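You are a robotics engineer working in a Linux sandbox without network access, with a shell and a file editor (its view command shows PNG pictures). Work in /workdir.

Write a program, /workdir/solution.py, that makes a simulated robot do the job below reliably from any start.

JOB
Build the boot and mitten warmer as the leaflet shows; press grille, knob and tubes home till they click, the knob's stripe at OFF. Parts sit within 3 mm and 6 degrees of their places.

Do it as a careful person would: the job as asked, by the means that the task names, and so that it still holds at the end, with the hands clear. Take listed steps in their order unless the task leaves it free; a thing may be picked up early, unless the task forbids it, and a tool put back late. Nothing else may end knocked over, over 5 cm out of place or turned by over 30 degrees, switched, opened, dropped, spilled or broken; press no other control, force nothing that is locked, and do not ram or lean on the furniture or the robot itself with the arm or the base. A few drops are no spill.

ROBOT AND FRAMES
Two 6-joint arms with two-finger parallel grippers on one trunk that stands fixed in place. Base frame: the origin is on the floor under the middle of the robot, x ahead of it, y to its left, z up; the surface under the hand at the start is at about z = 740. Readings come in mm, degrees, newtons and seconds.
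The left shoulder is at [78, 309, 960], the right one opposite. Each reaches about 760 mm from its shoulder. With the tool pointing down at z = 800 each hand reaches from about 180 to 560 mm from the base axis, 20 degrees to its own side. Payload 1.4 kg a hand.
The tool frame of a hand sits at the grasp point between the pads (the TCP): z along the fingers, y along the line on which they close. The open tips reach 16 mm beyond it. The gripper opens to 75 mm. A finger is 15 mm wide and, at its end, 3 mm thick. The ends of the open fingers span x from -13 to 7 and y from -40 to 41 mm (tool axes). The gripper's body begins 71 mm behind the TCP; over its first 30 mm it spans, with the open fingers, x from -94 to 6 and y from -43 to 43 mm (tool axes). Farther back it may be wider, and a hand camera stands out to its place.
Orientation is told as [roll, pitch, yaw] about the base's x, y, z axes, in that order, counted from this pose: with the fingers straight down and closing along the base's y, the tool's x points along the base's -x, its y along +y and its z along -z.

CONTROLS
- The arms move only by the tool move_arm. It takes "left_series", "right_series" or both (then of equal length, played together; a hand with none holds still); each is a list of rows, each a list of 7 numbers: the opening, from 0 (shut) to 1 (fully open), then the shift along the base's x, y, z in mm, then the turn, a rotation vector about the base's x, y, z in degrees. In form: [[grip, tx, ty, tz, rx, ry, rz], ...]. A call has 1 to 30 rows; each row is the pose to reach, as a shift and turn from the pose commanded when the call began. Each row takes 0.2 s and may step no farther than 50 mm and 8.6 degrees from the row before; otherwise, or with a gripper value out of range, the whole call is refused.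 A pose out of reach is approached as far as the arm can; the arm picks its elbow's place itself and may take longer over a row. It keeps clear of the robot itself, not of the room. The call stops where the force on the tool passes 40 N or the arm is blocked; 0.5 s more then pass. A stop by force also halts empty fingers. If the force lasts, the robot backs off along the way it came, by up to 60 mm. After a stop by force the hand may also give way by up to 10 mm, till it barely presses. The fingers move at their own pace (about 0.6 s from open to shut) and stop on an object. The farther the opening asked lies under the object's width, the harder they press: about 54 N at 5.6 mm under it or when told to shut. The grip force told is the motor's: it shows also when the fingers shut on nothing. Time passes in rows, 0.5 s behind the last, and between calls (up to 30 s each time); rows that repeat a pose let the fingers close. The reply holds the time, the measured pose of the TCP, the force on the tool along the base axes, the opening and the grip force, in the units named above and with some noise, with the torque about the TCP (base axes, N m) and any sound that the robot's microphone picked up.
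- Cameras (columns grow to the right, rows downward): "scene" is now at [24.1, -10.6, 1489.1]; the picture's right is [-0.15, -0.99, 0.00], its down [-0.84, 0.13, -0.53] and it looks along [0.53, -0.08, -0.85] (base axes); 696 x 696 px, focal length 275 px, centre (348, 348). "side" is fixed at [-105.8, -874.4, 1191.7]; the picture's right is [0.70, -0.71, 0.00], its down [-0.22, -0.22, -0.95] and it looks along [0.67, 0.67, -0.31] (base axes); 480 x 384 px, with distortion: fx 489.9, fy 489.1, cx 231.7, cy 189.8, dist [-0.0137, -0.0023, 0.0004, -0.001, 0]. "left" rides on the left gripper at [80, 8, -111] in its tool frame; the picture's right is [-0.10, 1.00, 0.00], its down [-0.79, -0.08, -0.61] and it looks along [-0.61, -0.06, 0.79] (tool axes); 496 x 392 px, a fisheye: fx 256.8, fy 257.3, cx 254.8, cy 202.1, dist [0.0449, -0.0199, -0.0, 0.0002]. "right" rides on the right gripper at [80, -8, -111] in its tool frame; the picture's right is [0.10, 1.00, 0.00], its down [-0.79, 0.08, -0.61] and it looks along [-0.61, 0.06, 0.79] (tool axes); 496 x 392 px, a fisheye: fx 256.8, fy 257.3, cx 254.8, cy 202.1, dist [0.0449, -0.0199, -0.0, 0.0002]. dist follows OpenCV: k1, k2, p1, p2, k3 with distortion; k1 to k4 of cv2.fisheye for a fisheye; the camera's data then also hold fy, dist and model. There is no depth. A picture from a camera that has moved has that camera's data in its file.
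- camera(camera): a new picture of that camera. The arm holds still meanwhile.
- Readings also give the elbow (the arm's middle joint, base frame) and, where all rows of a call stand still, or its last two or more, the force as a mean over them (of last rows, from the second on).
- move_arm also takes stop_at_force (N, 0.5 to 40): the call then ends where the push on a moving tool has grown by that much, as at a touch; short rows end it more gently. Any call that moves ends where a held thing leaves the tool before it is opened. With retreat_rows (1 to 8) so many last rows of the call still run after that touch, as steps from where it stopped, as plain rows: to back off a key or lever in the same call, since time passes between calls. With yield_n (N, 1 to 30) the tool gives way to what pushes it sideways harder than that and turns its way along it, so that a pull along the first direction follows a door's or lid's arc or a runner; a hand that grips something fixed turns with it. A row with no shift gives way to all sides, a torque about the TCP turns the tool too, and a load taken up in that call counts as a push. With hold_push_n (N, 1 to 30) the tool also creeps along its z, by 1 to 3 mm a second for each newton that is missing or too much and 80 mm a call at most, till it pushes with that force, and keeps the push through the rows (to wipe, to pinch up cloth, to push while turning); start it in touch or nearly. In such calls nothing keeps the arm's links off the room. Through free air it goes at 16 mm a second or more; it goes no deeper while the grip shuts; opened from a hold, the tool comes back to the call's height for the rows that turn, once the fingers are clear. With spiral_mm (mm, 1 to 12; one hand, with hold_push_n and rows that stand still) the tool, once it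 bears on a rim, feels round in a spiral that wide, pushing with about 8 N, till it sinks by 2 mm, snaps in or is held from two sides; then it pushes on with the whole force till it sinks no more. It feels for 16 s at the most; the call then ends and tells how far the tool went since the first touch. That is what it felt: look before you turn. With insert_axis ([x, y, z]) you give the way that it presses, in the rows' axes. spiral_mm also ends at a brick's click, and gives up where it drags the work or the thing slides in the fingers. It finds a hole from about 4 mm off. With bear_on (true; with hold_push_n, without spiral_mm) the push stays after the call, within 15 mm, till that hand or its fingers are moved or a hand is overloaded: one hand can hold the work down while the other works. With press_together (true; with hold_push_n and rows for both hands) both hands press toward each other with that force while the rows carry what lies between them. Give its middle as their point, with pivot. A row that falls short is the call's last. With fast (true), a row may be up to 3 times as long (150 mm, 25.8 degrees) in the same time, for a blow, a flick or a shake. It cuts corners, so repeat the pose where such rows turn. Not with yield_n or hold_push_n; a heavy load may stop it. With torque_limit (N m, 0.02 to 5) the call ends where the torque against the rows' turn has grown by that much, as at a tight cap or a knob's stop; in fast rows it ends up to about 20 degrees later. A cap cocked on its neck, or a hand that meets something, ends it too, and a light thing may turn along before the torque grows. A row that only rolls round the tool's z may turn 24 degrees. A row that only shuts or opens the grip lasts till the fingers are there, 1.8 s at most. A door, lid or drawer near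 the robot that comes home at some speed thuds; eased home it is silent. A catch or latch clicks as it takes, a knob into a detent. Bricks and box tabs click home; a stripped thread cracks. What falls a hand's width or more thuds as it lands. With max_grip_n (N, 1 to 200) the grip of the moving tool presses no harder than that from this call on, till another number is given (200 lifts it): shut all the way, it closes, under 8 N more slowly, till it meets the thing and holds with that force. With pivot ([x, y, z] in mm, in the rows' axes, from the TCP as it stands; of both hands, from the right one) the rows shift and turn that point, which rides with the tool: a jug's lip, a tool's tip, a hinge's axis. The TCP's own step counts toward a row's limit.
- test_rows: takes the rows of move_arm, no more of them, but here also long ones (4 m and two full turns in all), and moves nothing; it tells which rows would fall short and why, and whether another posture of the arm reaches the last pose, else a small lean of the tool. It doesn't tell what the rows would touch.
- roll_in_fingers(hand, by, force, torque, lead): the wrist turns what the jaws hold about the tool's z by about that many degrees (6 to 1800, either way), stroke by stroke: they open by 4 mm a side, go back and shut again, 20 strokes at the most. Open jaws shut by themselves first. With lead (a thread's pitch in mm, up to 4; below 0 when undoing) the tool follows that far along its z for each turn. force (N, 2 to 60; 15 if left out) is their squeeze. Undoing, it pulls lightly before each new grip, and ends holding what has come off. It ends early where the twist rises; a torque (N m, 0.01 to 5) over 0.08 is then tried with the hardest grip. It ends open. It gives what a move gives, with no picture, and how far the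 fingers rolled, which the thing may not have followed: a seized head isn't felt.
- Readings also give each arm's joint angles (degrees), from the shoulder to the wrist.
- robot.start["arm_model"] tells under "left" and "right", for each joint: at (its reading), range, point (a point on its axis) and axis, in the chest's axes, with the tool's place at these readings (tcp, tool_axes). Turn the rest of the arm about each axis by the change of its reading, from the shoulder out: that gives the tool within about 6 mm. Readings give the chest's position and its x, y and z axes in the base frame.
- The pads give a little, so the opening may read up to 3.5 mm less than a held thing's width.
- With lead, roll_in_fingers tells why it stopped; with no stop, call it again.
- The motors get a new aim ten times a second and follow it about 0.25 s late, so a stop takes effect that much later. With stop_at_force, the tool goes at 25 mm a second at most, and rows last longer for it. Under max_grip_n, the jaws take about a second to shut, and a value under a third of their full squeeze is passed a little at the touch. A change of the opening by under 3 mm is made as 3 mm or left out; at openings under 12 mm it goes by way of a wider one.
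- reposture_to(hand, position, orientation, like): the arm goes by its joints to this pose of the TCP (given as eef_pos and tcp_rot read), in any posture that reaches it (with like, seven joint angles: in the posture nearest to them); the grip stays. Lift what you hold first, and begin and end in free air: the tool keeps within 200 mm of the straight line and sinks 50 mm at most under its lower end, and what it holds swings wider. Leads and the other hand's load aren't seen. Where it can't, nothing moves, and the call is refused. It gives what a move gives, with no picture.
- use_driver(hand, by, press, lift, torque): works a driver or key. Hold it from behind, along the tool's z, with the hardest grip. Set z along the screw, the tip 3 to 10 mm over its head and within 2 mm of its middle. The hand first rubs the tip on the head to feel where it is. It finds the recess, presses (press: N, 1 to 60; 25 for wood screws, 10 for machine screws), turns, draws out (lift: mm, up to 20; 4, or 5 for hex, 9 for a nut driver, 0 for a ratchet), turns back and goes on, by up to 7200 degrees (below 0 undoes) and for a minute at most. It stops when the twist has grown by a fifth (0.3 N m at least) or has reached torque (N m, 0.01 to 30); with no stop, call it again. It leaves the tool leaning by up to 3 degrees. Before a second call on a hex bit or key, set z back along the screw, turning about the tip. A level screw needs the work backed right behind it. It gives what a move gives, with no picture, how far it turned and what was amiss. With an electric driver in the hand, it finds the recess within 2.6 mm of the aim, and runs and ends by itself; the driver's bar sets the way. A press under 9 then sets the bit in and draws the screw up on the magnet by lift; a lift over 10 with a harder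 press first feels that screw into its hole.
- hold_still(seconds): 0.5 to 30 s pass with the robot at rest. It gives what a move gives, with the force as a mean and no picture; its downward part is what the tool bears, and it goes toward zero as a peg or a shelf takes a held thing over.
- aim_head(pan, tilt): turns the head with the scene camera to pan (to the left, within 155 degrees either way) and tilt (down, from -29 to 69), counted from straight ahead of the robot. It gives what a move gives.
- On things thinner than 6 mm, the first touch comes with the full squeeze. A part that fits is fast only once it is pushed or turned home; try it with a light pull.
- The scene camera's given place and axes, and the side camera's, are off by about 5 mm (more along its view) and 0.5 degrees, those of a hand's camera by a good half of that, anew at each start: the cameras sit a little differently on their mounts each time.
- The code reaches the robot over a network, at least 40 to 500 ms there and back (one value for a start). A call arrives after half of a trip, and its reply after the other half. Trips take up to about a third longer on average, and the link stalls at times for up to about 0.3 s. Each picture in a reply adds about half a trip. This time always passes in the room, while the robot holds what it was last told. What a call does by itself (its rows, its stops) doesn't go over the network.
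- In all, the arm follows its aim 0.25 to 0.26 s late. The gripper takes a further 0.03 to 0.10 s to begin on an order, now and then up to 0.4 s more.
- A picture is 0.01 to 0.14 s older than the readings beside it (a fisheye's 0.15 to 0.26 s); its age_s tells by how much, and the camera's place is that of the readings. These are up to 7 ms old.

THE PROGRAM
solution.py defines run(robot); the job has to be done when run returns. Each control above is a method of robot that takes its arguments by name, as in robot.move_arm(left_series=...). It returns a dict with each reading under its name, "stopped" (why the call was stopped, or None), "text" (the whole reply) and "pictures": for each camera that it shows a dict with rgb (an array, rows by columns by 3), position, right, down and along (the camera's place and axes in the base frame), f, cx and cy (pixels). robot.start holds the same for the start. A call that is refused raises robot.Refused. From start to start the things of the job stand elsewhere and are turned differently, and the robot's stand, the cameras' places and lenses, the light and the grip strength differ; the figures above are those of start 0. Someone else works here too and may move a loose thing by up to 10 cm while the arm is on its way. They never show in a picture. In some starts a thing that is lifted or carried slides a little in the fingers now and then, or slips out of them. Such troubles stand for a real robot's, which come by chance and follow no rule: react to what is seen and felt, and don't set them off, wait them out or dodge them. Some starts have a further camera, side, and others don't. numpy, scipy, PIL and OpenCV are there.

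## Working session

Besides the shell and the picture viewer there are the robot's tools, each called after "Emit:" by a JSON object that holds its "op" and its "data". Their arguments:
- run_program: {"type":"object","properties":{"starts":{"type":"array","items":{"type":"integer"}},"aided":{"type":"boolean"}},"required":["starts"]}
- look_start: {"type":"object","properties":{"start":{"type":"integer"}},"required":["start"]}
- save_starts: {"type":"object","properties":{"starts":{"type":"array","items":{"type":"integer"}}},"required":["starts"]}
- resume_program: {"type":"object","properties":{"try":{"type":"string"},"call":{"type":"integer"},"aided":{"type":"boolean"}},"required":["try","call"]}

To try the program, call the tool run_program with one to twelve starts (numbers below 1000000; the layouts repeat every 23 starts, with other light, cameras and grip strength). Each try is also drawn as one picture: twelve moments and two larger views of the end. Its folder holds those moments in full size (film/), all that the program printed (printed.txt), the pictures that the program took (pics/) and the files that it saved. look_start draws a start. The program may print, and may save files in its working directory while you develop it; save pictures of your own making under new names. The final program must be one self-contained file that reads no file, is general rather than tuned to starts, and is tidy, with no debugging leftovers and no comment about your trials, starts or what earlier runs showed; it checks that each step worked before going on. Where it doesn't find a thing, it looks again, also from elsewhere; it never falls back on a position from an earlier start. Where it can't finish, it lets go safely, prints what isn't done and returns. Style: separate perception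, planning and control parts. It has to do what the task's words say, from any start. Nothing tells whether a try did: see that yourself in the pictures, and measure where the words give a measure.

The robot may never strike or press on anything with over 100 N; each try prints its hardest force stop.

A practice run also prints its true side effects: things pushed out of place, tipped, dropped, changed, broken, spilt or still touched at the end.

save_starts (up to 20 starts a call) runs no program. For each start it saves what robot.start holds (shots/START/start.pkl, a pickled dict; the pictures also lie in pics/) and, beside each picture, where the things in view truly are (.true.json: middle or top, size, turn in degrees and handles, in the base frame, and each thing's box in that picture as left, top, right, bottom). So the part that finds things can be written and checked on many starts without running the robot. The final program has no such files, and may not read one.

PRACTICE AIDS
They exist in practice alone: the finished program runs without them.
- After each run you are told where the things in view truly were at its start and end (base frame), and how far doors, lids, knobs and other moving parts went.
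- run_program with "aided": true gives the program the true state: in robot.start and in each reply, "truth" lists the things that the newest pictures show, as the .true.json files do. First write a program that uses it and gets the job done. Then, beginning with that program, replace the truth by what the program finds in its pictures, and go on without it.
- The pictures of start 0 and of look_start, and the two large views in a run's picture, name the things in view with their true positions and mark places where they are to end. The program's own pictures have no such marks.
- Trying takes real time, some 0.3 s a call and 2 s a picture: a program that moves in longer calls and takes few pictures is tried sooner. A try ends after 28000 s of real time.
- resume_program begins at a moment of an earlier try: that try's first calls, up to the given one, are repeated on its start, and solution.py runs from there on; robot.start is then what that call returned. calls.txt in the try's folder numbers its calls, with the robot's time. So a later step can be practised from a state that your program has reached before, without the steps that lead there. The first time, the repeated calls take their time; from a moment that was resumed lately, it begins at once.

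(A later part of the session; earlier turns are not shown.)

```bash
        return self.offset()[2] < self.tolerance - self.depth

    def seek(self, aside):
        """Sets the part down and rubs it round until it drops in; tells whether it did."""
        self.arm.hover(self.tool_at(aside, self.HOVER))
        rim = 0.0
        height = self.steer(aside, [(-1, 0, 6), (-1, self.TOUCH, 5)])
        for force in (*self.CIRCLES, None):
            if height < rim - 2.5:
                height = rim = self.sink()
            if self.is_in() or force is None or np.linalg.norm(self.offset()[:2] - aside[:2]) > 7:
                break
            rim = height if abs(height - rim) > 2.5 else rim
            height = self.steer(aside, [(rim - 1, self.TOUCH, 14)], dither=0, circling=force)
        return self.is_in()

    def sink(self):
        """Lowers a part that seems to have entered to the bottom of its seat."""
        aside = self.offset()
        rows = int(np.clip((self.depth + aside[2]) / 2, 1, 8))
        return self.steer(aside, [(-self.depth, 0, rows), (-self.depth, 4, 7)])

    def withdraw(self):
        here = self.offset()
        self.steer(here, [(here[2], 0, 3), (max(here[2], 0) + SEAT_RISE, 0, 4)], dither=0.5)

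    def press(self):
        """Presses the part home; tells whether it clicked."""
        here = self.offset()
        self.arm.listen()
        for force in self.PRESSES:
            with suppress(Blocked):
                self.steer(here, [(here[2], force, 8), (here[2], force, 4)], dither=0.6)
            if "snap" in self.arm.sounds:
                break
        self.steer(here, [(here[2], 0, 7)], dither=0.6)
        return "snap" in self.arm.sounds and "pop" not in self.arm.listen()

    def resists_pull(self):
        here = self.offset()
        lifted = self.steer(here, [(here[2], -4, 3), (here[2], -4, 5)]) - here[2]
        self.steer(here, [(here[2], 0, 4), (here[2], self.TOUCH, 3), (here[2], 0, 3)])
        return lifted < 2.5
'''
open(f,'w').write(s)
sub('src/a_geometry.py','from dataclasses','from contextlib import suppress\nfrom dataclasses')
E
cat > src/i_job.py <<'E'


# ======================================================================================
# The job
# ======================================================================================

class Setback(Exception):
    """A step did not work, and can be tried again."""


@dataclass
class Hold:
    """A part in a hand; the grasps are the tool's pose in the part's frame."""
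    arm: Arm
    part: Thing
    grasp: np.ndarray           # as last seen
    taken: np.ndarray           # as the fingers closed, or since the part slid


def squared_up(grasp):
    """A grasp as it is once the pads have centred the part and turned it parallel to them."""
    pose = inverse(grasp)
    pose = aligned(pose, pose[:3, 2] * [1, 0, 1])
    pose[1, 3] = 0
    return inverse(pose)


class Builder:
    PATIENCE = 10               # setbacks in a row after which the job is given up
    AIMS = ((0, 0), (0, 0), (4, 0), (-4, 0), (0, 3.5), (0, -3.5), (8, 0), (-8, 0))

    def __init__(self, robot):
        self.robot = robot
        self.steps = leaflet_steps()
        self.world = World(self.steps)
        self.calibration = Calibration()
        self.arms = {side: Arm(robot, side, self.calibration) for side in MIRROR}
        self.eyes = Perception(robot, self.arms, self.world, self.calibration)
        self.grasp_planner = GraspPlanner(self.world, self.calibration)
        self.path_planner = PathPlanner(self.world, self.calibration)
        self.hold = None
        self.calibrated = set()
        self.looked_from = []       # postures from which a part could not be made out

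    # ---- getting about ----

    def travel(self, arm, goal, opening=None):
        """Takes an arm to a posture, the other one being out of the way."""
        if goal is not PARKED:
            self.park(self.arms[OTHER[arm.side]])
        load = (self.hold.part, self.hold.grasp) if self.hold and self.hold.arm is arm else None
        way = self.path_planner.route(arm.side, arm.q, goal, max(opening or 0, arm.width), load)
        if way is None:
            raise Setback("no free way for the arm")
        arm.follow(*way, opening)

    def park(self, arm):
        if np.abs(arm.q - PARKED).max() > 5 * DEG:
            self.travel(arm, PARKED)

    def calibrate(self, arm):
        """Looks at the base from the postures in which an arm is least well known."""
        side = arm.side
        postures = self.path_planner.viewpoints(side, origin(self.world.base.pose), (250, 330), 55)

        def doubt(q):
            covariance = self.calibration.uncertainty(partial(self.calibration.tool, side, q, 0))
            return np.trace(covariance[:3, :3]) + 200 ** 2 * np.trace(covariance[3:, 3:])

        postures = list(postures[::len(postures) // 60 + 1])
        postures.sort(key=lambda q, middle=np.median(postures, 0): -self.path_planner.travel_of(q, middle))
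        good_looks = 0
        for _ in range(min(9, len(postures))):
            self.travel(arm, postures.pop(), FULL_OPENING)
            good_looks += self.eyes.look(side).shows_base
            if good_looks == 5:
                break
            if good_looks:
                postures.sort(key=doubt)
        if good_looks < 2:
            raise Setback("the hand's camera does not find the base")
        self.calibrated.add(side)

    def ready_arm(self, side):
        if side not in self.calibrated:
            self.calibrate(self.arms[side])
        return self.arms[side]

    # ---- finding things ----

    def survey(self, fallen=False):
        """Looks over the table with the head's camera, the arms being out of the way."""
        for arm in self.arms.values():
            self.park(arm)
        for pan in (None, 0, 30, -30):
            if pan is not None:
                self.robot.aim_head(pan=pan, tilt=55)
            view = self.eyes.look("scene")
            if view.shows_base:
                self.eyes.find_table(view)
                self.eyes.take_stock(view, fallen)
                return view
        raise Setback("the base is not to be seen")

    def locate(self, kind):
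        """The loose parts of a kind; if all are lost, the hands' cameras search the table."""
        def found():
            return [part for part in self.world.loose(kind) if part.pose is not None]

        if not found():
            view = self.survey(fallen=True)
            spots = self.world.spots(WORK_AREA.clip(None, [840, 760]), 25, 10) + (TABLE_HEIGHT + 15) * UP
            solids = self.world.solids()
            spots = spots[clearance(spots[:, None], 0, solids) > 5]
            wanted = 1 + 8.0 * ~view.sees(spots, solids)
            for part in self.world.loose(kind):
                if part.last_place is not None:
                    wanted += 20 * (np.linalg.norm((spots - part.last_place)[:, :2], axis=1) < 110)
            for _ in range(12):
                if found():
                    break
                wanted *= 1 - 0.9 * self.look_among(spots, wanted)
        if not found():
            raise Setback(f"no {kind.name} is to be seen")
        return found()

    def look_among(self, spots, wanted):
        """Takes stock from over the most wanted of some spots; tells which ones that has covered."""
        near = np.linalg.norm(spots[:, None] - spots, axis=-1) < 110
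        k = (near @ wanted).argmax()
        arm = self.ready_arm("left" if spots[k, 1] > 0 else "right")
        posture = self.path_planner.viewpoint(arm.side, Thing(BOOT, shift(spots[k])), arm.q)
        if posture is None:
            return near[k]
        self.travel(arm, posture, FULL_OPENING)
        view = self.eyes.look(arm.side)
        self.eyes.take_stock(view, fallen=True)
        covered = view.sees(spots, self.world.solids()) & (np.linalg.norm(spots - view.eye, axis=1) < 400)
        return covered | (np.linalg.norm(spots - spots[k], axis=1) < 60)

    def look_at(self, arm, thing, near, unlike=()):
        """A view of a thing from well above it."""
        posture = self.path_planner.viewpoint(arm.side, thing, near, unlike)
        if posture is None:
            raise Setback("no place to look from")
        self.travel(arm, posture, FULL_OPENING)
        return self.eyes.look(arm.side)

    def study(self, part, move):
        """Measures a loose part from above, with the hand that is to take it."""
        arm = self.ready_arm(move.side if move else "left" if origin(part.pose)[1] > 0 else "right")
        near = arm.joints_for(move.start @ move.grasp) if move else arm.q
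        for _ in range(3):
            if self.eyes.study(self.look_at(arm, part, near, self.looked_from), part):
                return arm.side
            if part.pose is None:
                break
            self.looked_from.append(arm.q)
        part.lose()
        raise Setback(f"the {part.shape.name} is not where it was")

    # ---- taking a part and letting it go ----

    def reach_for(self, move, measure):
        """Brings the open fingers round a part, after a last look, and shuts them."""
        arm, part = self.arms[move.side], move.part
        part.pose = move.start
        planned = move.start @ move.grasp
        opening = self.grasp_planner.widest_opening(arm.side, part, planned, move.opening)
        self.travel(arm, arm.joints_for(risen(planned, LOOK_RISE)), opening)
        arm.hover(risen(planned, LOOK_RISE), 1)
        if not measure(self.eyes.look(arm.side), part):
            raise Setback(f"the {part.shape.name} is not as expected")
        tool = part.pose @ move.grasp
        if (np.abs(difference(planned, tool)) > np.repeat([9, 9 * DEG], 3)).any():
            raise Setback(f"the {part.shape.name} lies otherwise than planned")
        arm.steer([(risen(tool, 20), 0, 3), (tool, 0, 6), (tool, 0, 4)])
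        miss = np.linalg.norm(origin(arm.tool() @ shift(PINCH)) - origin(tool @ shift(PINCH)))
        if miss > 5:
            raise Setback("something is in the fingers' way")
        if miss > 1.8:
            arm.bias = arm.bias + 0.6 * (arm.joints_for(tool) - arm.q)
            arm.steer([(tool, 0, 6)])
        self.grip(arm, part, move.sure)

    def grip(self, arm, part, sure=True):
        grasp = inverse(part.pose) @ arm.tool()
        arm.set_opening(0)
        if not -4 < arm.width - part.shape.width < (3 if sure else 35):
            part.doubt = None
            raise Setback(f"the fingers did not close on the {part.shape.name}")
        if arm.width < part.shape.width + 1:
            grasp = squared_up(grasp)
        self.hold, part.held = Hold(arm, part, grasp, grasp), True

    def check_hold(self):
        """Notes where the held part is, or that it has slipped out."""
        hold = self.hold
        hold.part.pose = hold.arm.tool() @ inverse(hold.grasp)
        if hold.arm.width < 0.5 * hold.part.shape.width:
            self.hold = None
            hold.part.lose()
            raise Setback(f"the {hold.part.shape.name} slipped out of the fingers")

    def look_at_hold(self):
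        """Measures how the part sits in the fingers; returns the view."""
        hold = self.hold
        self.check_hold()
        view = self.eyes.look(hold.arm.side)
        grasp = self.eyes.measure_held(view, hold.part, hold.arm.tool(), hold.taken)
        if grasp is not None:
            hold.grasp = grasp
            if (np.abs(difference(inverse(hold.taken), inverse(grasp))) > np.repeat([4, 4 * DEG], 3)).any():
                hold.taken = grasp
        self.check_hold()
        return view

    def let_go(self, pose, seat=None):
        """Opens the fingers on a part that rests at a pose, and takes the hand up and away."""
        arm, part = self.hold.arm, self.hold.part
        clicked = part.clicked
        opening = self.grasp_planner.widest_opening(arm.side, part, arm.tool(), arm.width + 9)
        arm.set_opening(opening)
        self.hold = None
        part.rest_at(pose, seat)
        part.clicked = clicked
        arm.rise(LOOK_RISE)

    def put_down(self, goal):
        """Puts the held part on the table."""
        hold, arm = self.hold, self.hold.arm
        self.travel(arm, arm.joints_for(shift(0, 0, 20) @ goal @ hold.grasp))
        self.look_at_hold()
        tool = goal @ hold.grasp
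        arm.hover(shift(0, 0, 10) @ tool)
        arm.steer([(tool, 0, 5), (tool, 1.5, 4)])
        arm.relax()
        self.check_hold()
        self.let_go(shift(*(origin(hold.part.pose) - origin(goal))[:2], 0) @ goal)

    # ---- fitting a part ----

    def place_for_hold(self, stops):
        return self.grasp_planner.place_for(self.hold.arm.side, self.hold.part, self.hold.grasp, stops)

    def aim_at(self, seat):
        """The insertion of the held part, as it now sits in the fingers, and its pose when home."""
        place = self.place_for_hold([Stop(self.world.goal(seat), seat)])
        if place is None:
            raise Setback(f"the {seat.kind.name} cannot be fitted as it is held")
        return Insertion(self.hold.arm, self.hold.grasp, place[0], seat), place[0]

    def fit(self, seat):
        """Feels the held part into a seat, presses it home if it is to click, and lets it go."""
        hold, arm = self.hold, self.hold.arm
        insertion, goal = self.aim_at(seat)
        self.travel(arm, arm.joints_for(insertion.tool_at((0, 0), SEAT_RISE + 3)))
        arm.hover(insertion.tool_at((0, 0), SEAT_RISE), 1)
        arm.listen()
        for aim in self.AIMS:
            self.calibration.doubt_base(0.7, 0.2)
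            self.check_carrier(self.look_at_hold(), seat)
            goal = spun_like(self.world.goal(seat), goal) if seat.kind is not KNOB else self.world.goal(seat)
            insertion = Insertion(arm, hold.grasp, goal, seat)
            across = insertion.at_mouth[:3, 1]
            if insertion.seek(aim[0] * np.cross(across, UP) + aim[1] * across):
                break
            insertion.withdraw()
        else:
            raise Setback(f"the {seat.kind.name} does not go in")
        self.check_hold()
        if insertion.offset()[2] < -seat.depth - insertion.tolerance:
            raise Setback(f"the {seat.kind.name} finds nothing to rest on")
        hold.part.pose, hold.part.seat = goal, seat
        if seat.clicks:
            self.press_home(insertion)
        else:
            arm.relax()
            self.note_pop(arm, seat)
        self.let_go(goal, seat)
        self.calibration.doubt_base(1, 0.3)
        self.confirm(arm, hold.part)

    def note_pop(self, arm, seat):
        carrier = self.world.part_in(seat.on)
        if carrier and "pop" in arm.listen():
            carrier.clicked = False
            return True
        return False

    def check_carrier(self, view, seat):
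        carrier = self.world.part_in(seat.on)
        if carrier:
            if self.note_pop(self.hold.arm, seat):
                raise Setback("a tube has come loose")
            if self.eyes.measure_seated(view, carrier) is False:
                carrier.pose = spun_like(self.world.goal(carrier.seat), carrier.pose)

    def press_home(self, insertion):
        """Presses the held part; if it does not click, lets it right itself and presses again."""
        arm, part = self.hold.arm, self.hold.part
        part.clicked = insertion.press()
        if not part.clicked:
            arm.relax()
            arm.set_opening(arm.width + 7)
            self.hold, part.held = None, False
            self.grip(arm, part)
            insertion = Insertion(arm, inverse(part.pose) @ arm.tool(), part.pose, part.seat)
            part.clicked = insertion.press() or insertion.resists_pull()

    def press_anew(self, part):
        """Takes a new hold on a part that is in its seat but has not clicked, and presses it."""
        move = self.grasp_planner.pressing_move(part)
        if move is None:
            raise Setback(f"the {part.shape.name} cannot be reached")
        arm = self.ready_arm(move.side)
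        self.grasp_planner.failures.append(move.start @ move.grasp)
        self.confirm(arm, part, self.look_at(arm, part, arm.joints_for(move.start @ move.grasp)))
        self.reach_for(move, lambda view, part: self.eyes.measure_seated(view, part) is not False)
        part.pose = spun_like(self.world.goal(part.seat), part.pose)
        insertion = Insertion(arm, self.hold.grasp, part.pose, part.seat)
        insertion.steer((0, 0), [(insertion.offset()[2], 2, 6)])
        self.press_home(insertion)
        self.let_go(part.pose, part.seat)
        self.calibration.doubt_base(1, 0.3)
        if not part.clicked:
            raise Setback(f"the {part.shape.name} does not click")

    def confirm(self, arm, part, view=None):
        """Makes sure that a part is in its seat, looking from elsewhere if it seems not to be."""
        postures = []
        seen = self.eyes.measure_seated(view or self.eyes.look(arm.side), part)
        while seen is False and len(postures) < 2:
            postures.append(arm.q)
            seen = self.eyes.measure_seated(self.look_at(arm, part, arm.q, postures), part)
        if seen is False:
            for other in self.world.parts:
                if other.seat and other.seat.on is part.seat:
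                    other.lose()
            part.lose()
            raise Setback(f"the {part.shape.name} is not in its place")

    # ---- the order of things ----

    def supply(self, seats):
        """Makes one move that brings a part nearer to one of some seats."""
        parts = self.locate(seats[0].kind)
        move = self.grasp_planner.next_move(parts, seats)
        part = move.part if move else parts[len(self.grasp_planner.failures) % len(parts)]
        for _ in range(2):
            side = self.study(part, move)
            move = self.grasp_planner.next_move([part], seats) or self.grasp_planner.clearing_move(part)
            if move is None:
                self.grasp_planner.failures.append(part.pose)
                raise Setback(f"the {part.shape.name} cannot be reached")
            if move.side == side and move.part is part:
                break
            part = move.part
        arm = self.ready_arm(move.side)
        failures = self.grasp_planner.failures
        failures.append(move.start @ move.grasp)
        self.reach_for(move, self.eyes.measure)
        arm.rise(LOOK_RISE + 10, UP)
        self.look_at_hold()
        failures[-1] = move.goal @ move.grasp
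        if move.seat:
            self.fit(move.seat)
        else:
            place = self.place_for_hold([Stop(move.goal)])
            if place is None:
                raise Setback(f"the {part.shape.name} cannot be put down as planned")
            self.put_down(place[0])
        failures.pop()

    def next_task(self):
        """The first thing that the leaflet asks and that is not done; None if there is none."""
        for step in self.steps:
            for part in map(self.world.part_in, step):
                if part and part.seat.clicks and not part.clicked:
                    return partial(self.press_anew, part)
            seats = [seat for seat in step if not self.world.part_in(seat)]
            if seats:
                return partial(self.supply, seats)
        return None

    def undone(self):
        seats = [(seat, self.world.part_in(seat)) for step in self.steps for seat in step]
        return [seat.kind.name for seat, part in seats if not part or seat.clicks and not part.clicked]

    def inspect(self):
        """Looks the finished warmer over."""
        for part in self.world.parts:
            side = "left" if origin(part.pose)[1] > 0 else "right"
            if part.shape is BOOT:
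                arm = self.ready_arm(side)
                view = self.look_at(arm, self.world.base, arm.q)
                for other in self.world.parts:
                    self.confirm(arm, other, view)
                return

    def clear_hands(self):
        """After a setback: puts down what is held, and takes the hands up from the things."""
        if self.hold:
            with suppress(Setback):
                self.check_hold()
        if self.hold and self.hold.part.seat:
            self.hold.arm.relax()
            self.let_go(self.hold.part.pose, self.hold.part.seat)
        for arm in self.arms.values():
            held = self.hold and self.hold.arm is arm
            if not held and arm.opening == 0:
                arm.set_opening(min(arm.width + 15, FULL_OPENING))
            if self.path_planner.arm_gaps(arm.side, arm.q[None], arm.width, None)[0] < 20 or held:
                arm.rise(LOOK_RISE)
        if self.hold:
            self.look_at_hold()
            place = self.place_for_hold(self.grasp_planner.relay_stops(self.hold.part))
            if place is None:
                raise Setback("no place to put the part down")
            self.put_down(place[0])

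    def build(self):
        """Works through the leaflet until all is done, or until setbacks keep coming."""
        setbacks, fewest_left, troubled = 0, len(self.undone()), False
        while setbacks < self.PATIENCE:
            try:
                if troubled:
                    self.clear_hands()
                troubled = False
                if self.world.base.pose is None:
                    self.survey()
                task = self.next_task()
                if task is None:
                    self.inspect()
                    return
                task()
            except (Setback, Blocked, self.robot.Refused) as trouble:
                print(f"Setback: {trouble}.")
                setbacks, troubled = setbacks + 1, True
            if len(self.undone()) < fewest_left:
                setbacks, fewest_left = 0, len(self.undone())
                self.grasp_planner.failures.clear()
                self.looked_from.clear()

    def finish(self):
        """Leaves the hands empty and clear of the table."""
        for action in (self.clear_hands, *(partial(self.park, arm) for arm in self.arms.values())):
            with suppress(Setback, Blocked, self.robot.Refused):
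                action()


def run(robot):
    builder = Builder(robot)
    try:
        builder.build()
    finally:
        builder.finish()
        undone = builder.undone()
        print(f"Not done: {', '.join(undone)}." if undone else "The warmer is built.")
E
python build.py; python -m pyflakes dev/core.py 2>/dev/null | head; python dev/p.py 16 11
```

```text
16 17s gri:L25>25(7) sho:L*38>0,R48>42(27) lon:L54>54,R36>54(18)
11 6s gri:L0>0,R52>52(14) kno:R0>0,L40>40(11) sho:L36>54(7) sho:L24>66(7) lon:L48>48,R36>54(12)
```

```bash
cd /workdir; ls; wc -l src/*.py; cat build.py; cat dev/harness.py
```

```text
build.py
cal.pkl
cal2.pkl
cases
dev
montage.py
old
pics
runs
shots
solution.py
src
start0
t1.py
t10.py
t11.py
t12.py
t2.py
t3.py
t4.py
t5.py
t6.py
t7.py
t8.py
t9.py
view
   201 src/a_geometry.py
   157 src/b_robot.py
   337 src/c_kit.py
   121 src/d_calibration.py
   307 src/e_vision.py
   335 src/f_perception.py
   373 src/g_planning.py
   209 src/h_control.py
   459 src/i_job.py
  2499 total
import glob,sys
src=''.join(open(f).read() for f in sorted(glob.glob('/workdir/src/[a-z]_*.py')))
open('/workdir/dev/core.py','w').write(src)
if len(sys.argv)>1:
    extra='' if sys.argv[1]=='final' else ''.join(open(f).read() for f in ['/workdir/dev/harness.py']+sys.argv[1:])
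    open('/workdir/solution.py','w').write(src+extra)


# ---------------- development harness ----------------
import pickle,time,sys,traceback
np.set_printoptions(precision=1,suppress=True,linewidth=220)
class Spy:
    def __init__(s,robot):
        s.robot=robot;s.start=robot.start;s.Refused=robot.Refused;s.n=0;s.f=open('calls.pkl','wb');pickle.dump(('start',{},robot.start),s.f);s.clock=0;s.last=robot.start
    def __getattr__(s,name):
        def call(**kw):
            r=getattr(s.robot,name)(**kw);s.n+=1;pickle.dump((name,kw,r),s.f);s.f.flush()
            if 'clock' in r: s.clock=r['clock'];s.last=r
            if name=='move_arm' and (r['stopped'] or r.get('heard') or 'spiral_mm' in kw):
                print('   TEXT',s.n,r['stopped'],[l for l in r['text'].split('\n') if not l.startswith(('left_','right_','chest','head','clock'))])
            return r
        return call
FITS=[]
_fit=fit_pose
def fit_pose(views,shape,start,prior,*a,**k):
    f=_fit(views,shape,start,prior,*a,**k)
    FITS.append((views[-1],shape,start,f,views[-1].pose.copy()));return f
def flush(spy,tag):
    by={}
    for v,*rest in FITS: by.setdefault(id(v),(v,[]))[1].append(rest)
    for j,(v,l) in enumerate(by.values()):
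        im=cv2.resize((255*(np.clip(v.rgb,0,255)/255.)**.75).astype(np.uint8)[:,:,::-1],None,fx=2,fy=2,interpolation=cv2.INTER_CUBIC);keep=v.pose
        for shape,st,f,pose in l:
            v.pose=pose
            for T,col in ((st,(0,0,255)),(f.pose,(0,255,0))):
                for u in v.pixels(shape.outline(T,v.eye)[0]):
                    if abs(u).max()<3000: cv2.circle(im,tuple(int(x) for x in np.round((u+.5)*2-.5)),0,col,-1)
            print(f"   fit {getattr(shape,'name',type(shape).__name__)} sup {f.support:.2f} vis {f.visible:.2f} moved",difference(st,f.pose)*[1,1,1,57.3,57.3,57.3])
        v.pose=keep
        cv2.imwrite(f'v{spy.n:03d}_{j}_{tag}.jpg',im if v.fisheye is None else im[::-1,::-1],[1,90])
    FITS.clear()
def show(T): return f"{origin(T)} lean {lean_of(T)/DEG:.1f} hd {heading_of(T)/DEG:.0f}"
def save(b,spy):
    r=[a.robot for a in b.arms.values()]
    for o in (*b.arms.values(),b.eyes): o.robot=None
    state=dict(cal=b.calibration.__dict__,arms={s:{k:v for k,v in a.__dict__.items() if k!='calibration'} for s,a in b.arms.items()},colours=b.eyes.table_colours,fl=b.eyes.finger_looks,edge=b.world.table_edge)
    seats=[s for st in b.steps for s in st]
    state['things']=[(t.pose,seats.index(t.seat) if t.seat else None,t.shape is TUBE_BOARD) for t in [b.world.base]+b.world.fixtures+b.world.parts]
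    pickle.dump(state,open(f'state{spy.n}.pkl','wb'))
    for o in (*b.arms.values(),b.eyes): o.robot=spy
def load(b,spy,f):
    st=pickle.load(open(f,'rb'));b.calibration.__dict__.update(st['cal'])
    for s,a in b.arms.items(): a.__dict__.update(st['arms'][s]);a.robot=spy
    b.eyes.table_colours=st['colours'];b.eyes.finger_looks=st['fl'];b.world.table_edge=st['edge'];seats=[s for x in b.steps for s in x]
    for t,(pose,seat,board) in zip([b.world.base]+b.world.fixtures+b.world.parts,st['things']):
        t.pose=pose;t.seat=None if seat is None else seats[seat]
        if t.shape in (TUBE_BOARD,NOZZLE_RACK): t.shape=TUBE_BOARD if board else NOZZLE_RACK
```

```bash
cd /workdir; cat src/a_geometry.py src/b_robot.py
```

```text
"""Builds the boot and mitten warmer with a two-armed robot.

Parts of this file: geometry, the models of robot and kit, calibration, perception,
planning, control, and the job itself.  Lengths are in mm, angles in radians unless a
name says degrees, and a pose is a 4 x 4 matrix.
"""
import itertools
from contextlib import suppress
from dataclasses import dataclass
from functools import cache, cached_property, partial

import cv2
import numpy as np
from scipy.spatial.transform import Rotation

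# ======================================================================================
# Geometry
# ======================================================================================

UP = np.array([0.0, 0.0, 1.0])
DEG = np.pi / 180


def unit(v):
    v = np.asarray(v, float)
    return v / (np.linalg.norm(v, axis=-1, keepdims=True) + 1e-12)


def turn(axis, angle):
    """Poses that turn about coordinate axis 0, 1 or 2; the angle may be an array."""
    angle = np.asarray(angle, float)
    i, j = (axis + 1) % 3, (axis + 2) % 3
    T = np.zeros(angle.shape + (4, 4))
    T[..., axis, axis] = T[..., 3, 3] = 1
    T[..., i, i] = T[..., j, j] = np.cos(angle)
    T[..., j, i] = np.sin(angle)
    T[..., i, j] = -np.sin(angle)
    return T


def shift(x, y=None, z=None):
    """Poses that shift by a vector, or by three (arrays of) coordinates."""
    v = np.asarray(x, float) if y is None else np.stack(np.broadcast_arrays(x, y, z), -1)
    T = np.zeros(v.shape[:-1] + (4, 4)) + np.eye(4)
    T[..., :3, 3] = v
    return T


def twist(x):
    """Poses from six numbers: a shift and a rotation vector."""
    x = np.asarray(x, float)
    T = shift(x[..., :3])
    turns = Rotation.from_rotvec(x[..., 3:].reshape(-1, 3)).as_matrix()
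    T[..., :3, :3] = turns.reshape(x.shape[:-1] + (3, 3))
    return T


def untwist(T):
    turns = Rotation.from_matrix(T[..., :3, :3].reshape(-1, 3, 3)).as_rotvec()
    return np.concatenate([T[..., :3, 3], turns.reshape(T.shape[:-2] + (3,))], -1)


def inverse(T):
    out = np.zeros_like(T)
    out[..., :3, :3] = np.swapaxes(T[..., :3, :3], -1, -2)
    out[..., :3, 3] = -(out[..., :3, :3] @ T[..., :3, 3:])[..., 0]
    out[..., 3, 3] = 1
    return out


def apply(T, points):
    """Points (..., M, 3) moved by poses (..., 4, 4)."""
    return np.asarray(points, float) @ np.swapaxes(T[..., :3, :3], -1, -2) + T[..., None, :3, 3]


def origin(T):
    return T[..., :3, 3]


def heading_of(T):
    return np.arctan2(T[..., 1, 0], T[..., 0, 0])


def lean_of(T):
    """The angle between a pose's z axis and the vertical."""
    return np.arccos(np.clip(T[..., 2, 2], -1, 1))


def wrap(angle):
    return (angle + np.pi) % (2 * np.pi) - np.pi


def difference(A, B):
    """The shift and the turn, both in the outer axes, that lead from pose A to pose B."""
    d = untwist(B @ inverse(A))
    d[..., :3] = origin(B) - origin(A)
    return d


def displaced(T, d):
    """Pose T shifted and turned about its own origin, in the outer axes."""
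    out = twist(d) @ T
    out[..., :3, 3] = origin(T) + np.asarray(d)[..., :3]
    return out


def between(A, B, shares):
    return displaced(A, np.asarray(shares, float)[:, None] * difference(A, B))


def aligned(T, axis):
    """Pose T turned by the least about its origin so that its z points along an axis."""
    swing = np.cross(T[:3, 2], unit(axis))
    angle = np.arctan2(np.linalg.norm(swing), T[:3, 2] @ unit(axis))
    about = unit(swing) if np.linalg.norm(swing) > 1e-6 else T[:3, 0]
    return displaced(T, np.r_[0, 0, 0, about * angle])


def spun_like(T, model):
    """Pose T turned about its own z until it differs least from another pose."""
    return shift(origin(T) - origin(model)) @ aligned(model, T[:3, 2])


def variances(mm, degrees):
    """The covariance of a pose from deviations of its shift and turn (one or three each)."""
    return np.diag(np.r_[np.ones(3) * mm, np.ones(3) * DEG * degrees] ** 2)


def carried_over(covariance, frame, point):
    """A covariance given about a frame's origin and in its axes, about a point in outer axes."""
    lever = np.cross(np.eye(3), point - origin(frame)).T
    A = np.block([[np.eye(3), lever], [np.zeros((3, 3)), np.eye(3)]])
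    A = A @ np.kron(np.eye(2), frame[:3, :3])
    return A @ covariance @ A.T


def grid(*values):
    """All combinations of the values, as one flat array for each argument."""
    return [g.ravel() for g in np.meshgrid(*values, indexing="ij")]


@dataclass
class Solid:
    """A box (three half sizes) or a cylinder along z (radius and half length)."""
    pose: np.ndarray
    half: tuple

    def distance(self, points):
        local = np.abs((points - origin(self.pose)) @ self.pose[:3, :3])
        if len(self.half) == 2:
            local = np.stack([np.hypot(local[..., 0], local[..., 1]), local[..., 2]], -1)
        beyond = local - self.half
        return np.linalg.norm(np.maximum(beyond, 0), axis=-1) + np.minimum(beyond.max(-1), 0)

    def hides(self, eye, points, margin):
        """Which points the solid, grown by a margin, hides from an eye."""
        start = (eye - origin(self.pose)) @ self.pose[:3, :3]
        way = (points - eye) @ self.pose[:3, :3] + 1e-9
        half = np.array(self.half) + margin
        flat = slice(0, 3) if len(half) == 3 else slice(2, 3)
        limit = half if len(half) == 3 else half[1]
        middle, span = -start[flat] / way[:, flat], limit / np.abs(way[:, flat])
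        enters, leaves = (middle - span).max(1), (middle + span).min(1)
        if len(half) == 2:
            square = (way[:, :2] ** 2).sum(1)
            middle = -(way[:, :2] @ start[:2]) / square
            depth = middle ** 2 - (start[:2] @ start[:2] - half[0] ** 2) / square
            span = np.sign(depth) * np.sqrt(np.abs(depth))
            enters, leaves = np.maximum(enters, middle - span), np.minimum(leaves, middle + span)
        return np.maximum(enters, 0) < np.minimum(leaves, 1)

    def corners(self):
        """Points whose hull is the solid."""
        if len(self.half) == 2:
            a, z = grid(np.arange(20) * np.pi / 10, [-1, 1])
            local = np.c_[self.half[0] * np.cos(a), self.half[0] * np.sin(a), self.half[1] * z]
        else:
            local = np.stack(grid([-1, 1], [-1, 1], [-1, 1]), -1) * self.half
        return apply(self.pose, local)

    @cached_property
    def bounds(self):
        corners = self.corners()
        return corners.min(0), corners.max(0)


def clearance(centres, radii, solids, enough=30.0):
    """The least gap between each set of balls (..., M, 3) and the solids, up to `enough`."""
    radii = np.broadcast_to(radii, centres.shape[:-1]).ravel()
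    points = centres.reshape(-1, 3)
    gaps = np.full(len(points), enough)
    lowest = points[:, 2] - radii - enough
    for solid in solids:
        low, high = solid.bounds
        near = np.flatnonzero(lowest < high[2])
        for k in (0, 1):
            reach = radii[near] + enough + (high[k] - low[k]) / 2
            near = near[np.abs(points[near, k] - (high[k] + low[k]) / 2) < reach]
        if len(near):
            gaps[near] = np.minimum(gaps[near], solid.distance(points[near]) - radii[near])
    return gaps.reshape(centres.shape[:-1]).min(-1)


# ======================================================================================
# Model of the robot
# ======================================================================================

MIRROR = {"left": -1.0, "right": 1.0}
OTHER = {"left": "right", "right": "left"}
JOINT_LOW = np.array([-100, -60, 20, -88, 2, -118]) * DEG
JOINT_HIGH = np.array([110, 118, 175, 88, 178, 118]) * DEG
STIFFNESS = np.array([80, 80, 80, 10, 10, 10]) * 1000.0      # N mm per radian
FLEX = np.array([6, 7, 6, 5, 4, 4]) / 100       # of the links, as a share of the motors' give
SHOULDER_OFFSET, UPPER_ARM, WRIST_LINK = 20.0, 264.0, 74.0
FOREARM = np.array([-60.0, 0.0, 245.0])
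WRIST_TO_TOOL = np.array([44.0, 0.0, 166.3])
LINK_MASSES = ((1.3, (0, 0, 132)), (1.0, (-30, 0, 122)), (0.45, (0, 0, 37)), (0.37, (0, 0, 0)),
               (0.73, (15, 0, 82)))                          # kg, and where it is centred
FULL_OPENING = 75.0
POINTING_DOWN = turn(1, np.pi)
PINCH = np.array([0.0, 0.0, 8.0])           # the spot of the pads that is set on a part
TRUNK = [Solid(shift(0, 0, 1200), (60, 330)), Solid(shift(50, 0, 875), (120, 425, 22))]


def shoulder(side):
    return np.array([60.0, -300.0 * MIRROR[side], 960.0])


def link_frames(side, q):
    """The frames of the six joints and of the tool, for joint angles (..., 6)."""
    s = MIRROR[side]
    frames = [shift(shoulder(side)) @ turn(2, s * q[..., 0])]
    for j, link in ((1, [SHOULDER_OFFSET, 0, 0]), (2, [0, 0, UPPER_ARM]), (3, FOREARM)):
        frames.append(frames[-1] @ shift(link) @ turn(1, q[..., j]))
    frames.append(frames[-1] @ shift(0, 0, WRIST_LINK) @ turn(0, s * (q[..., 4] - np.pi / 2)))
    frames.append(frames[-1] @ turn(2, s * q[..., 5]))
    frames.append(frames[-1] @ shift(WRIST_TO_TOOL))
    return frames


def forward(side, q):
    return link_frames(side, q)[-1]


def solve_joints(side, T):
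    """Joint angles for tool poses; out of reach, the elbow's lies under its limit."""
    s = MIRROR[side]
    wrist = origin(T) - T[..., :3, :3] @ WRIST_TO_TOOL - shoulder(side)
    azimuth = np.arctan2(wrist[..., 1], wrist[..., 0])
    M = turn(2, -azimuth) @ T
    pitch = np.arctan2(M[..., 0, 2], M[..., 2, 2]) % (2 * np.pi)
    u = np.hypot(wrist[..., 0], wrist[..., 1]) - SHOULDER_OFFSET - WRIST_LINK * np.sin(pitch)
    v = wrist[..., 2] - WRIST_LINK * np.cos(pitch)
    fore = np.linalg.norm(FOREARM)
    cosine = (u * u + v * v - UPPER_ARM ** 2 - fore ** 2) / (2 * UPPER_ARM * fore)
    bend = np.arccos(np.clip(cosine, -1, 1))
    lift = np.arctan2(u, v) - np.arctan2(fore * np.sin(bend), UPPER_ARM + fore * np.cos(bend))
    elbow = bend + np.arctan2(-FOREARM[0], FOREARM[2])
    return np.stack([s * azimuth, lift, elbow, pitch - lift - elbow,
                     np.pi / 2 + s * np.arcsin(np.clip(-M[..., 1, 2], -1, 1)),
                     s * np.arctan2(M[..., 1, 0], M[..., 1, 1])], -1)


def joint_margin(q):
    """How many degrees the joints are from their limits; a nearly straight elbow counts less."""
    room = np.minimum(q - JOINT_LOW, JOINT_HIGH - q) / DEG
    room[..., 2] = np.minimum(room[..., 2], ((q[..., 2] - JOINT_LOW[2]) / DEG - 2) / 2)
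    return room.min(-1)


def joint_axes(side, frames):
    s = MIRROR[side]
    return [sign * frames[j][..., :3, axis]
            for j, (axis, sign) in enumerate(((2, s), (1, 1), (1, 1), (1, 1), (0, s), (2, s)))]


def joint_torques(side, q, force, point):
    """The joint torques (N mm) with which the hand exerts a force at a point."""
    frames = link_frames(side, q)
    return np.array([axis @ np.cross(point - origin(frames[j]), force)
                     for j, axis in enumerate(joint_axes(side, frames))])


def gravity_torques(side, q):
    """Roughly the torques (N m) that the arm's own weight puts on its joints."""
    frames = link_frames(side, q)
    axes = joint_axes(side, frames)
    torques, weight, moment = np.zeros(q.shape), 0, 0
    for j, (mass, centre) in reversed(list(enumerate(LINK_MASSES, 1))):
        weight += 9.81 * mass
        moment = moment + 9.81 * mass * apply(frames[j], [centre])[..., 0, :]
        lever = (moment - weight * origin(frames[j])) / 1000
        torques[..., j] = axes[j][..., 1] * lever[..., 0] - axes[j][..., 0] * lever[..., 1]
    return torques


def tool_pose(heading, tilt):
    """The tool at the origin, its fingers leaning from straight down towards a heading."""
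    return turn(2, heading) @ turn(1, -np.asarray(tilt, float)) @ POINTING_DOWN


def finger_thickness(z):
    return np.interp(z, [-50, 16], [25, 3])


def finger_balls():
    """Balls (x, y, z, radius) that fill a finger, y counted outwards from its pad."""
    balls = []
    for z in (14.5, 11, 6, 0, -7, -15, -24, -35, -48, -61):
        r = min(finger_thickness(z) / 2, 12)
        back = np.interp(z, [-58, -36, 8, 16], [-94, -50, -14, -7])
        count = int(np.ceil((7 - back - 2 * r) / max(1.6 * r, 5))) + 1
        balls += [(x, r, z, r) for x in np.linspace(back + r, 7 - r, count)]
    return np.array(balls)


FINGER_BALLS = finger_balls()


def nominal_camera(side):
    """The hand camera's pose in the tool frame as designed."""
    s = -MIRROR[side]
    axes = np.array([[-0.0973 * s, 0.9953, 0], [-0.787, -0.0766 * s, -0.612],
                     [-0.6095, -0.0595 * s, 0.7905]]).T
    T = shift(80, 8 * s, -111.5)
    T[:3, :3] = Rotation.from_matrix(axes).as_matrix()
    return T


def hand_balls(side, opening):
    """Centres, in the tool frame, and radii of balls that fill the hand and its camera.

    With several openings, there is a set of centres for each.
    """
    fingers = np.r_[FINGER_BALLS, FINGER_BALLS * [1, -1, 1, 1]]
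    body = [(x, y, -80, 13) for x in (-83, -57, -31, -5) for y in (-32, -11, 11, 32)]
    body += [(-44, 0, z, 32) for z in (-105, -130, -155)] + [(-84, 0, -100, 20)]
    body += [(x, -8 * MIRROR[side], -119, 9) for x in (-4, 12, 28, 44, 60)]
    camera = apply(nominal_camera(side), np.stack(grid([-6, 6], [-6, 6], [-14, -2]), -1))
    balls = np.r_[fingers, body, np.c_[camera, np.full(8, 7.5)]]
    apart = np.zeros((len(balls), 3))
    apart[:len(fingers), 1] = np.sign(fingers[:, 1]) / 2
    return balls[:, :3] + np.multiply.outer(opening, apart), balls[:, 3]


LINK_BALLS = (
    (1, [(0, 0, z, 42) for z in (90, 150, 210)] + [(0, 0, 264, 58)]),
    (2, [(-55, 0, z, 40) for z in (10, 60, 110, 160, 205)] + [(-60, 0, 245, 45)]),
    (3, [(-62, 0, 74, 40), (-35, 0, 55, 38), (0, 0, 35, 38), (0, 0, 74, 42)]),
)


def link_balls(side, q):
    """Centres and radii of balls that fill the arm between shoulder and hand."""
    frames = link_frames(side, q)
    centres = [apply(frames[j], np.array(balls)[:, :3]) for j, balls in LINK_BALLS]
    radii = np.array([ball[3] for _, balls in LINK_BALLS for ball in balls], float)
    return np.concatenate(centres, -2), radii
```

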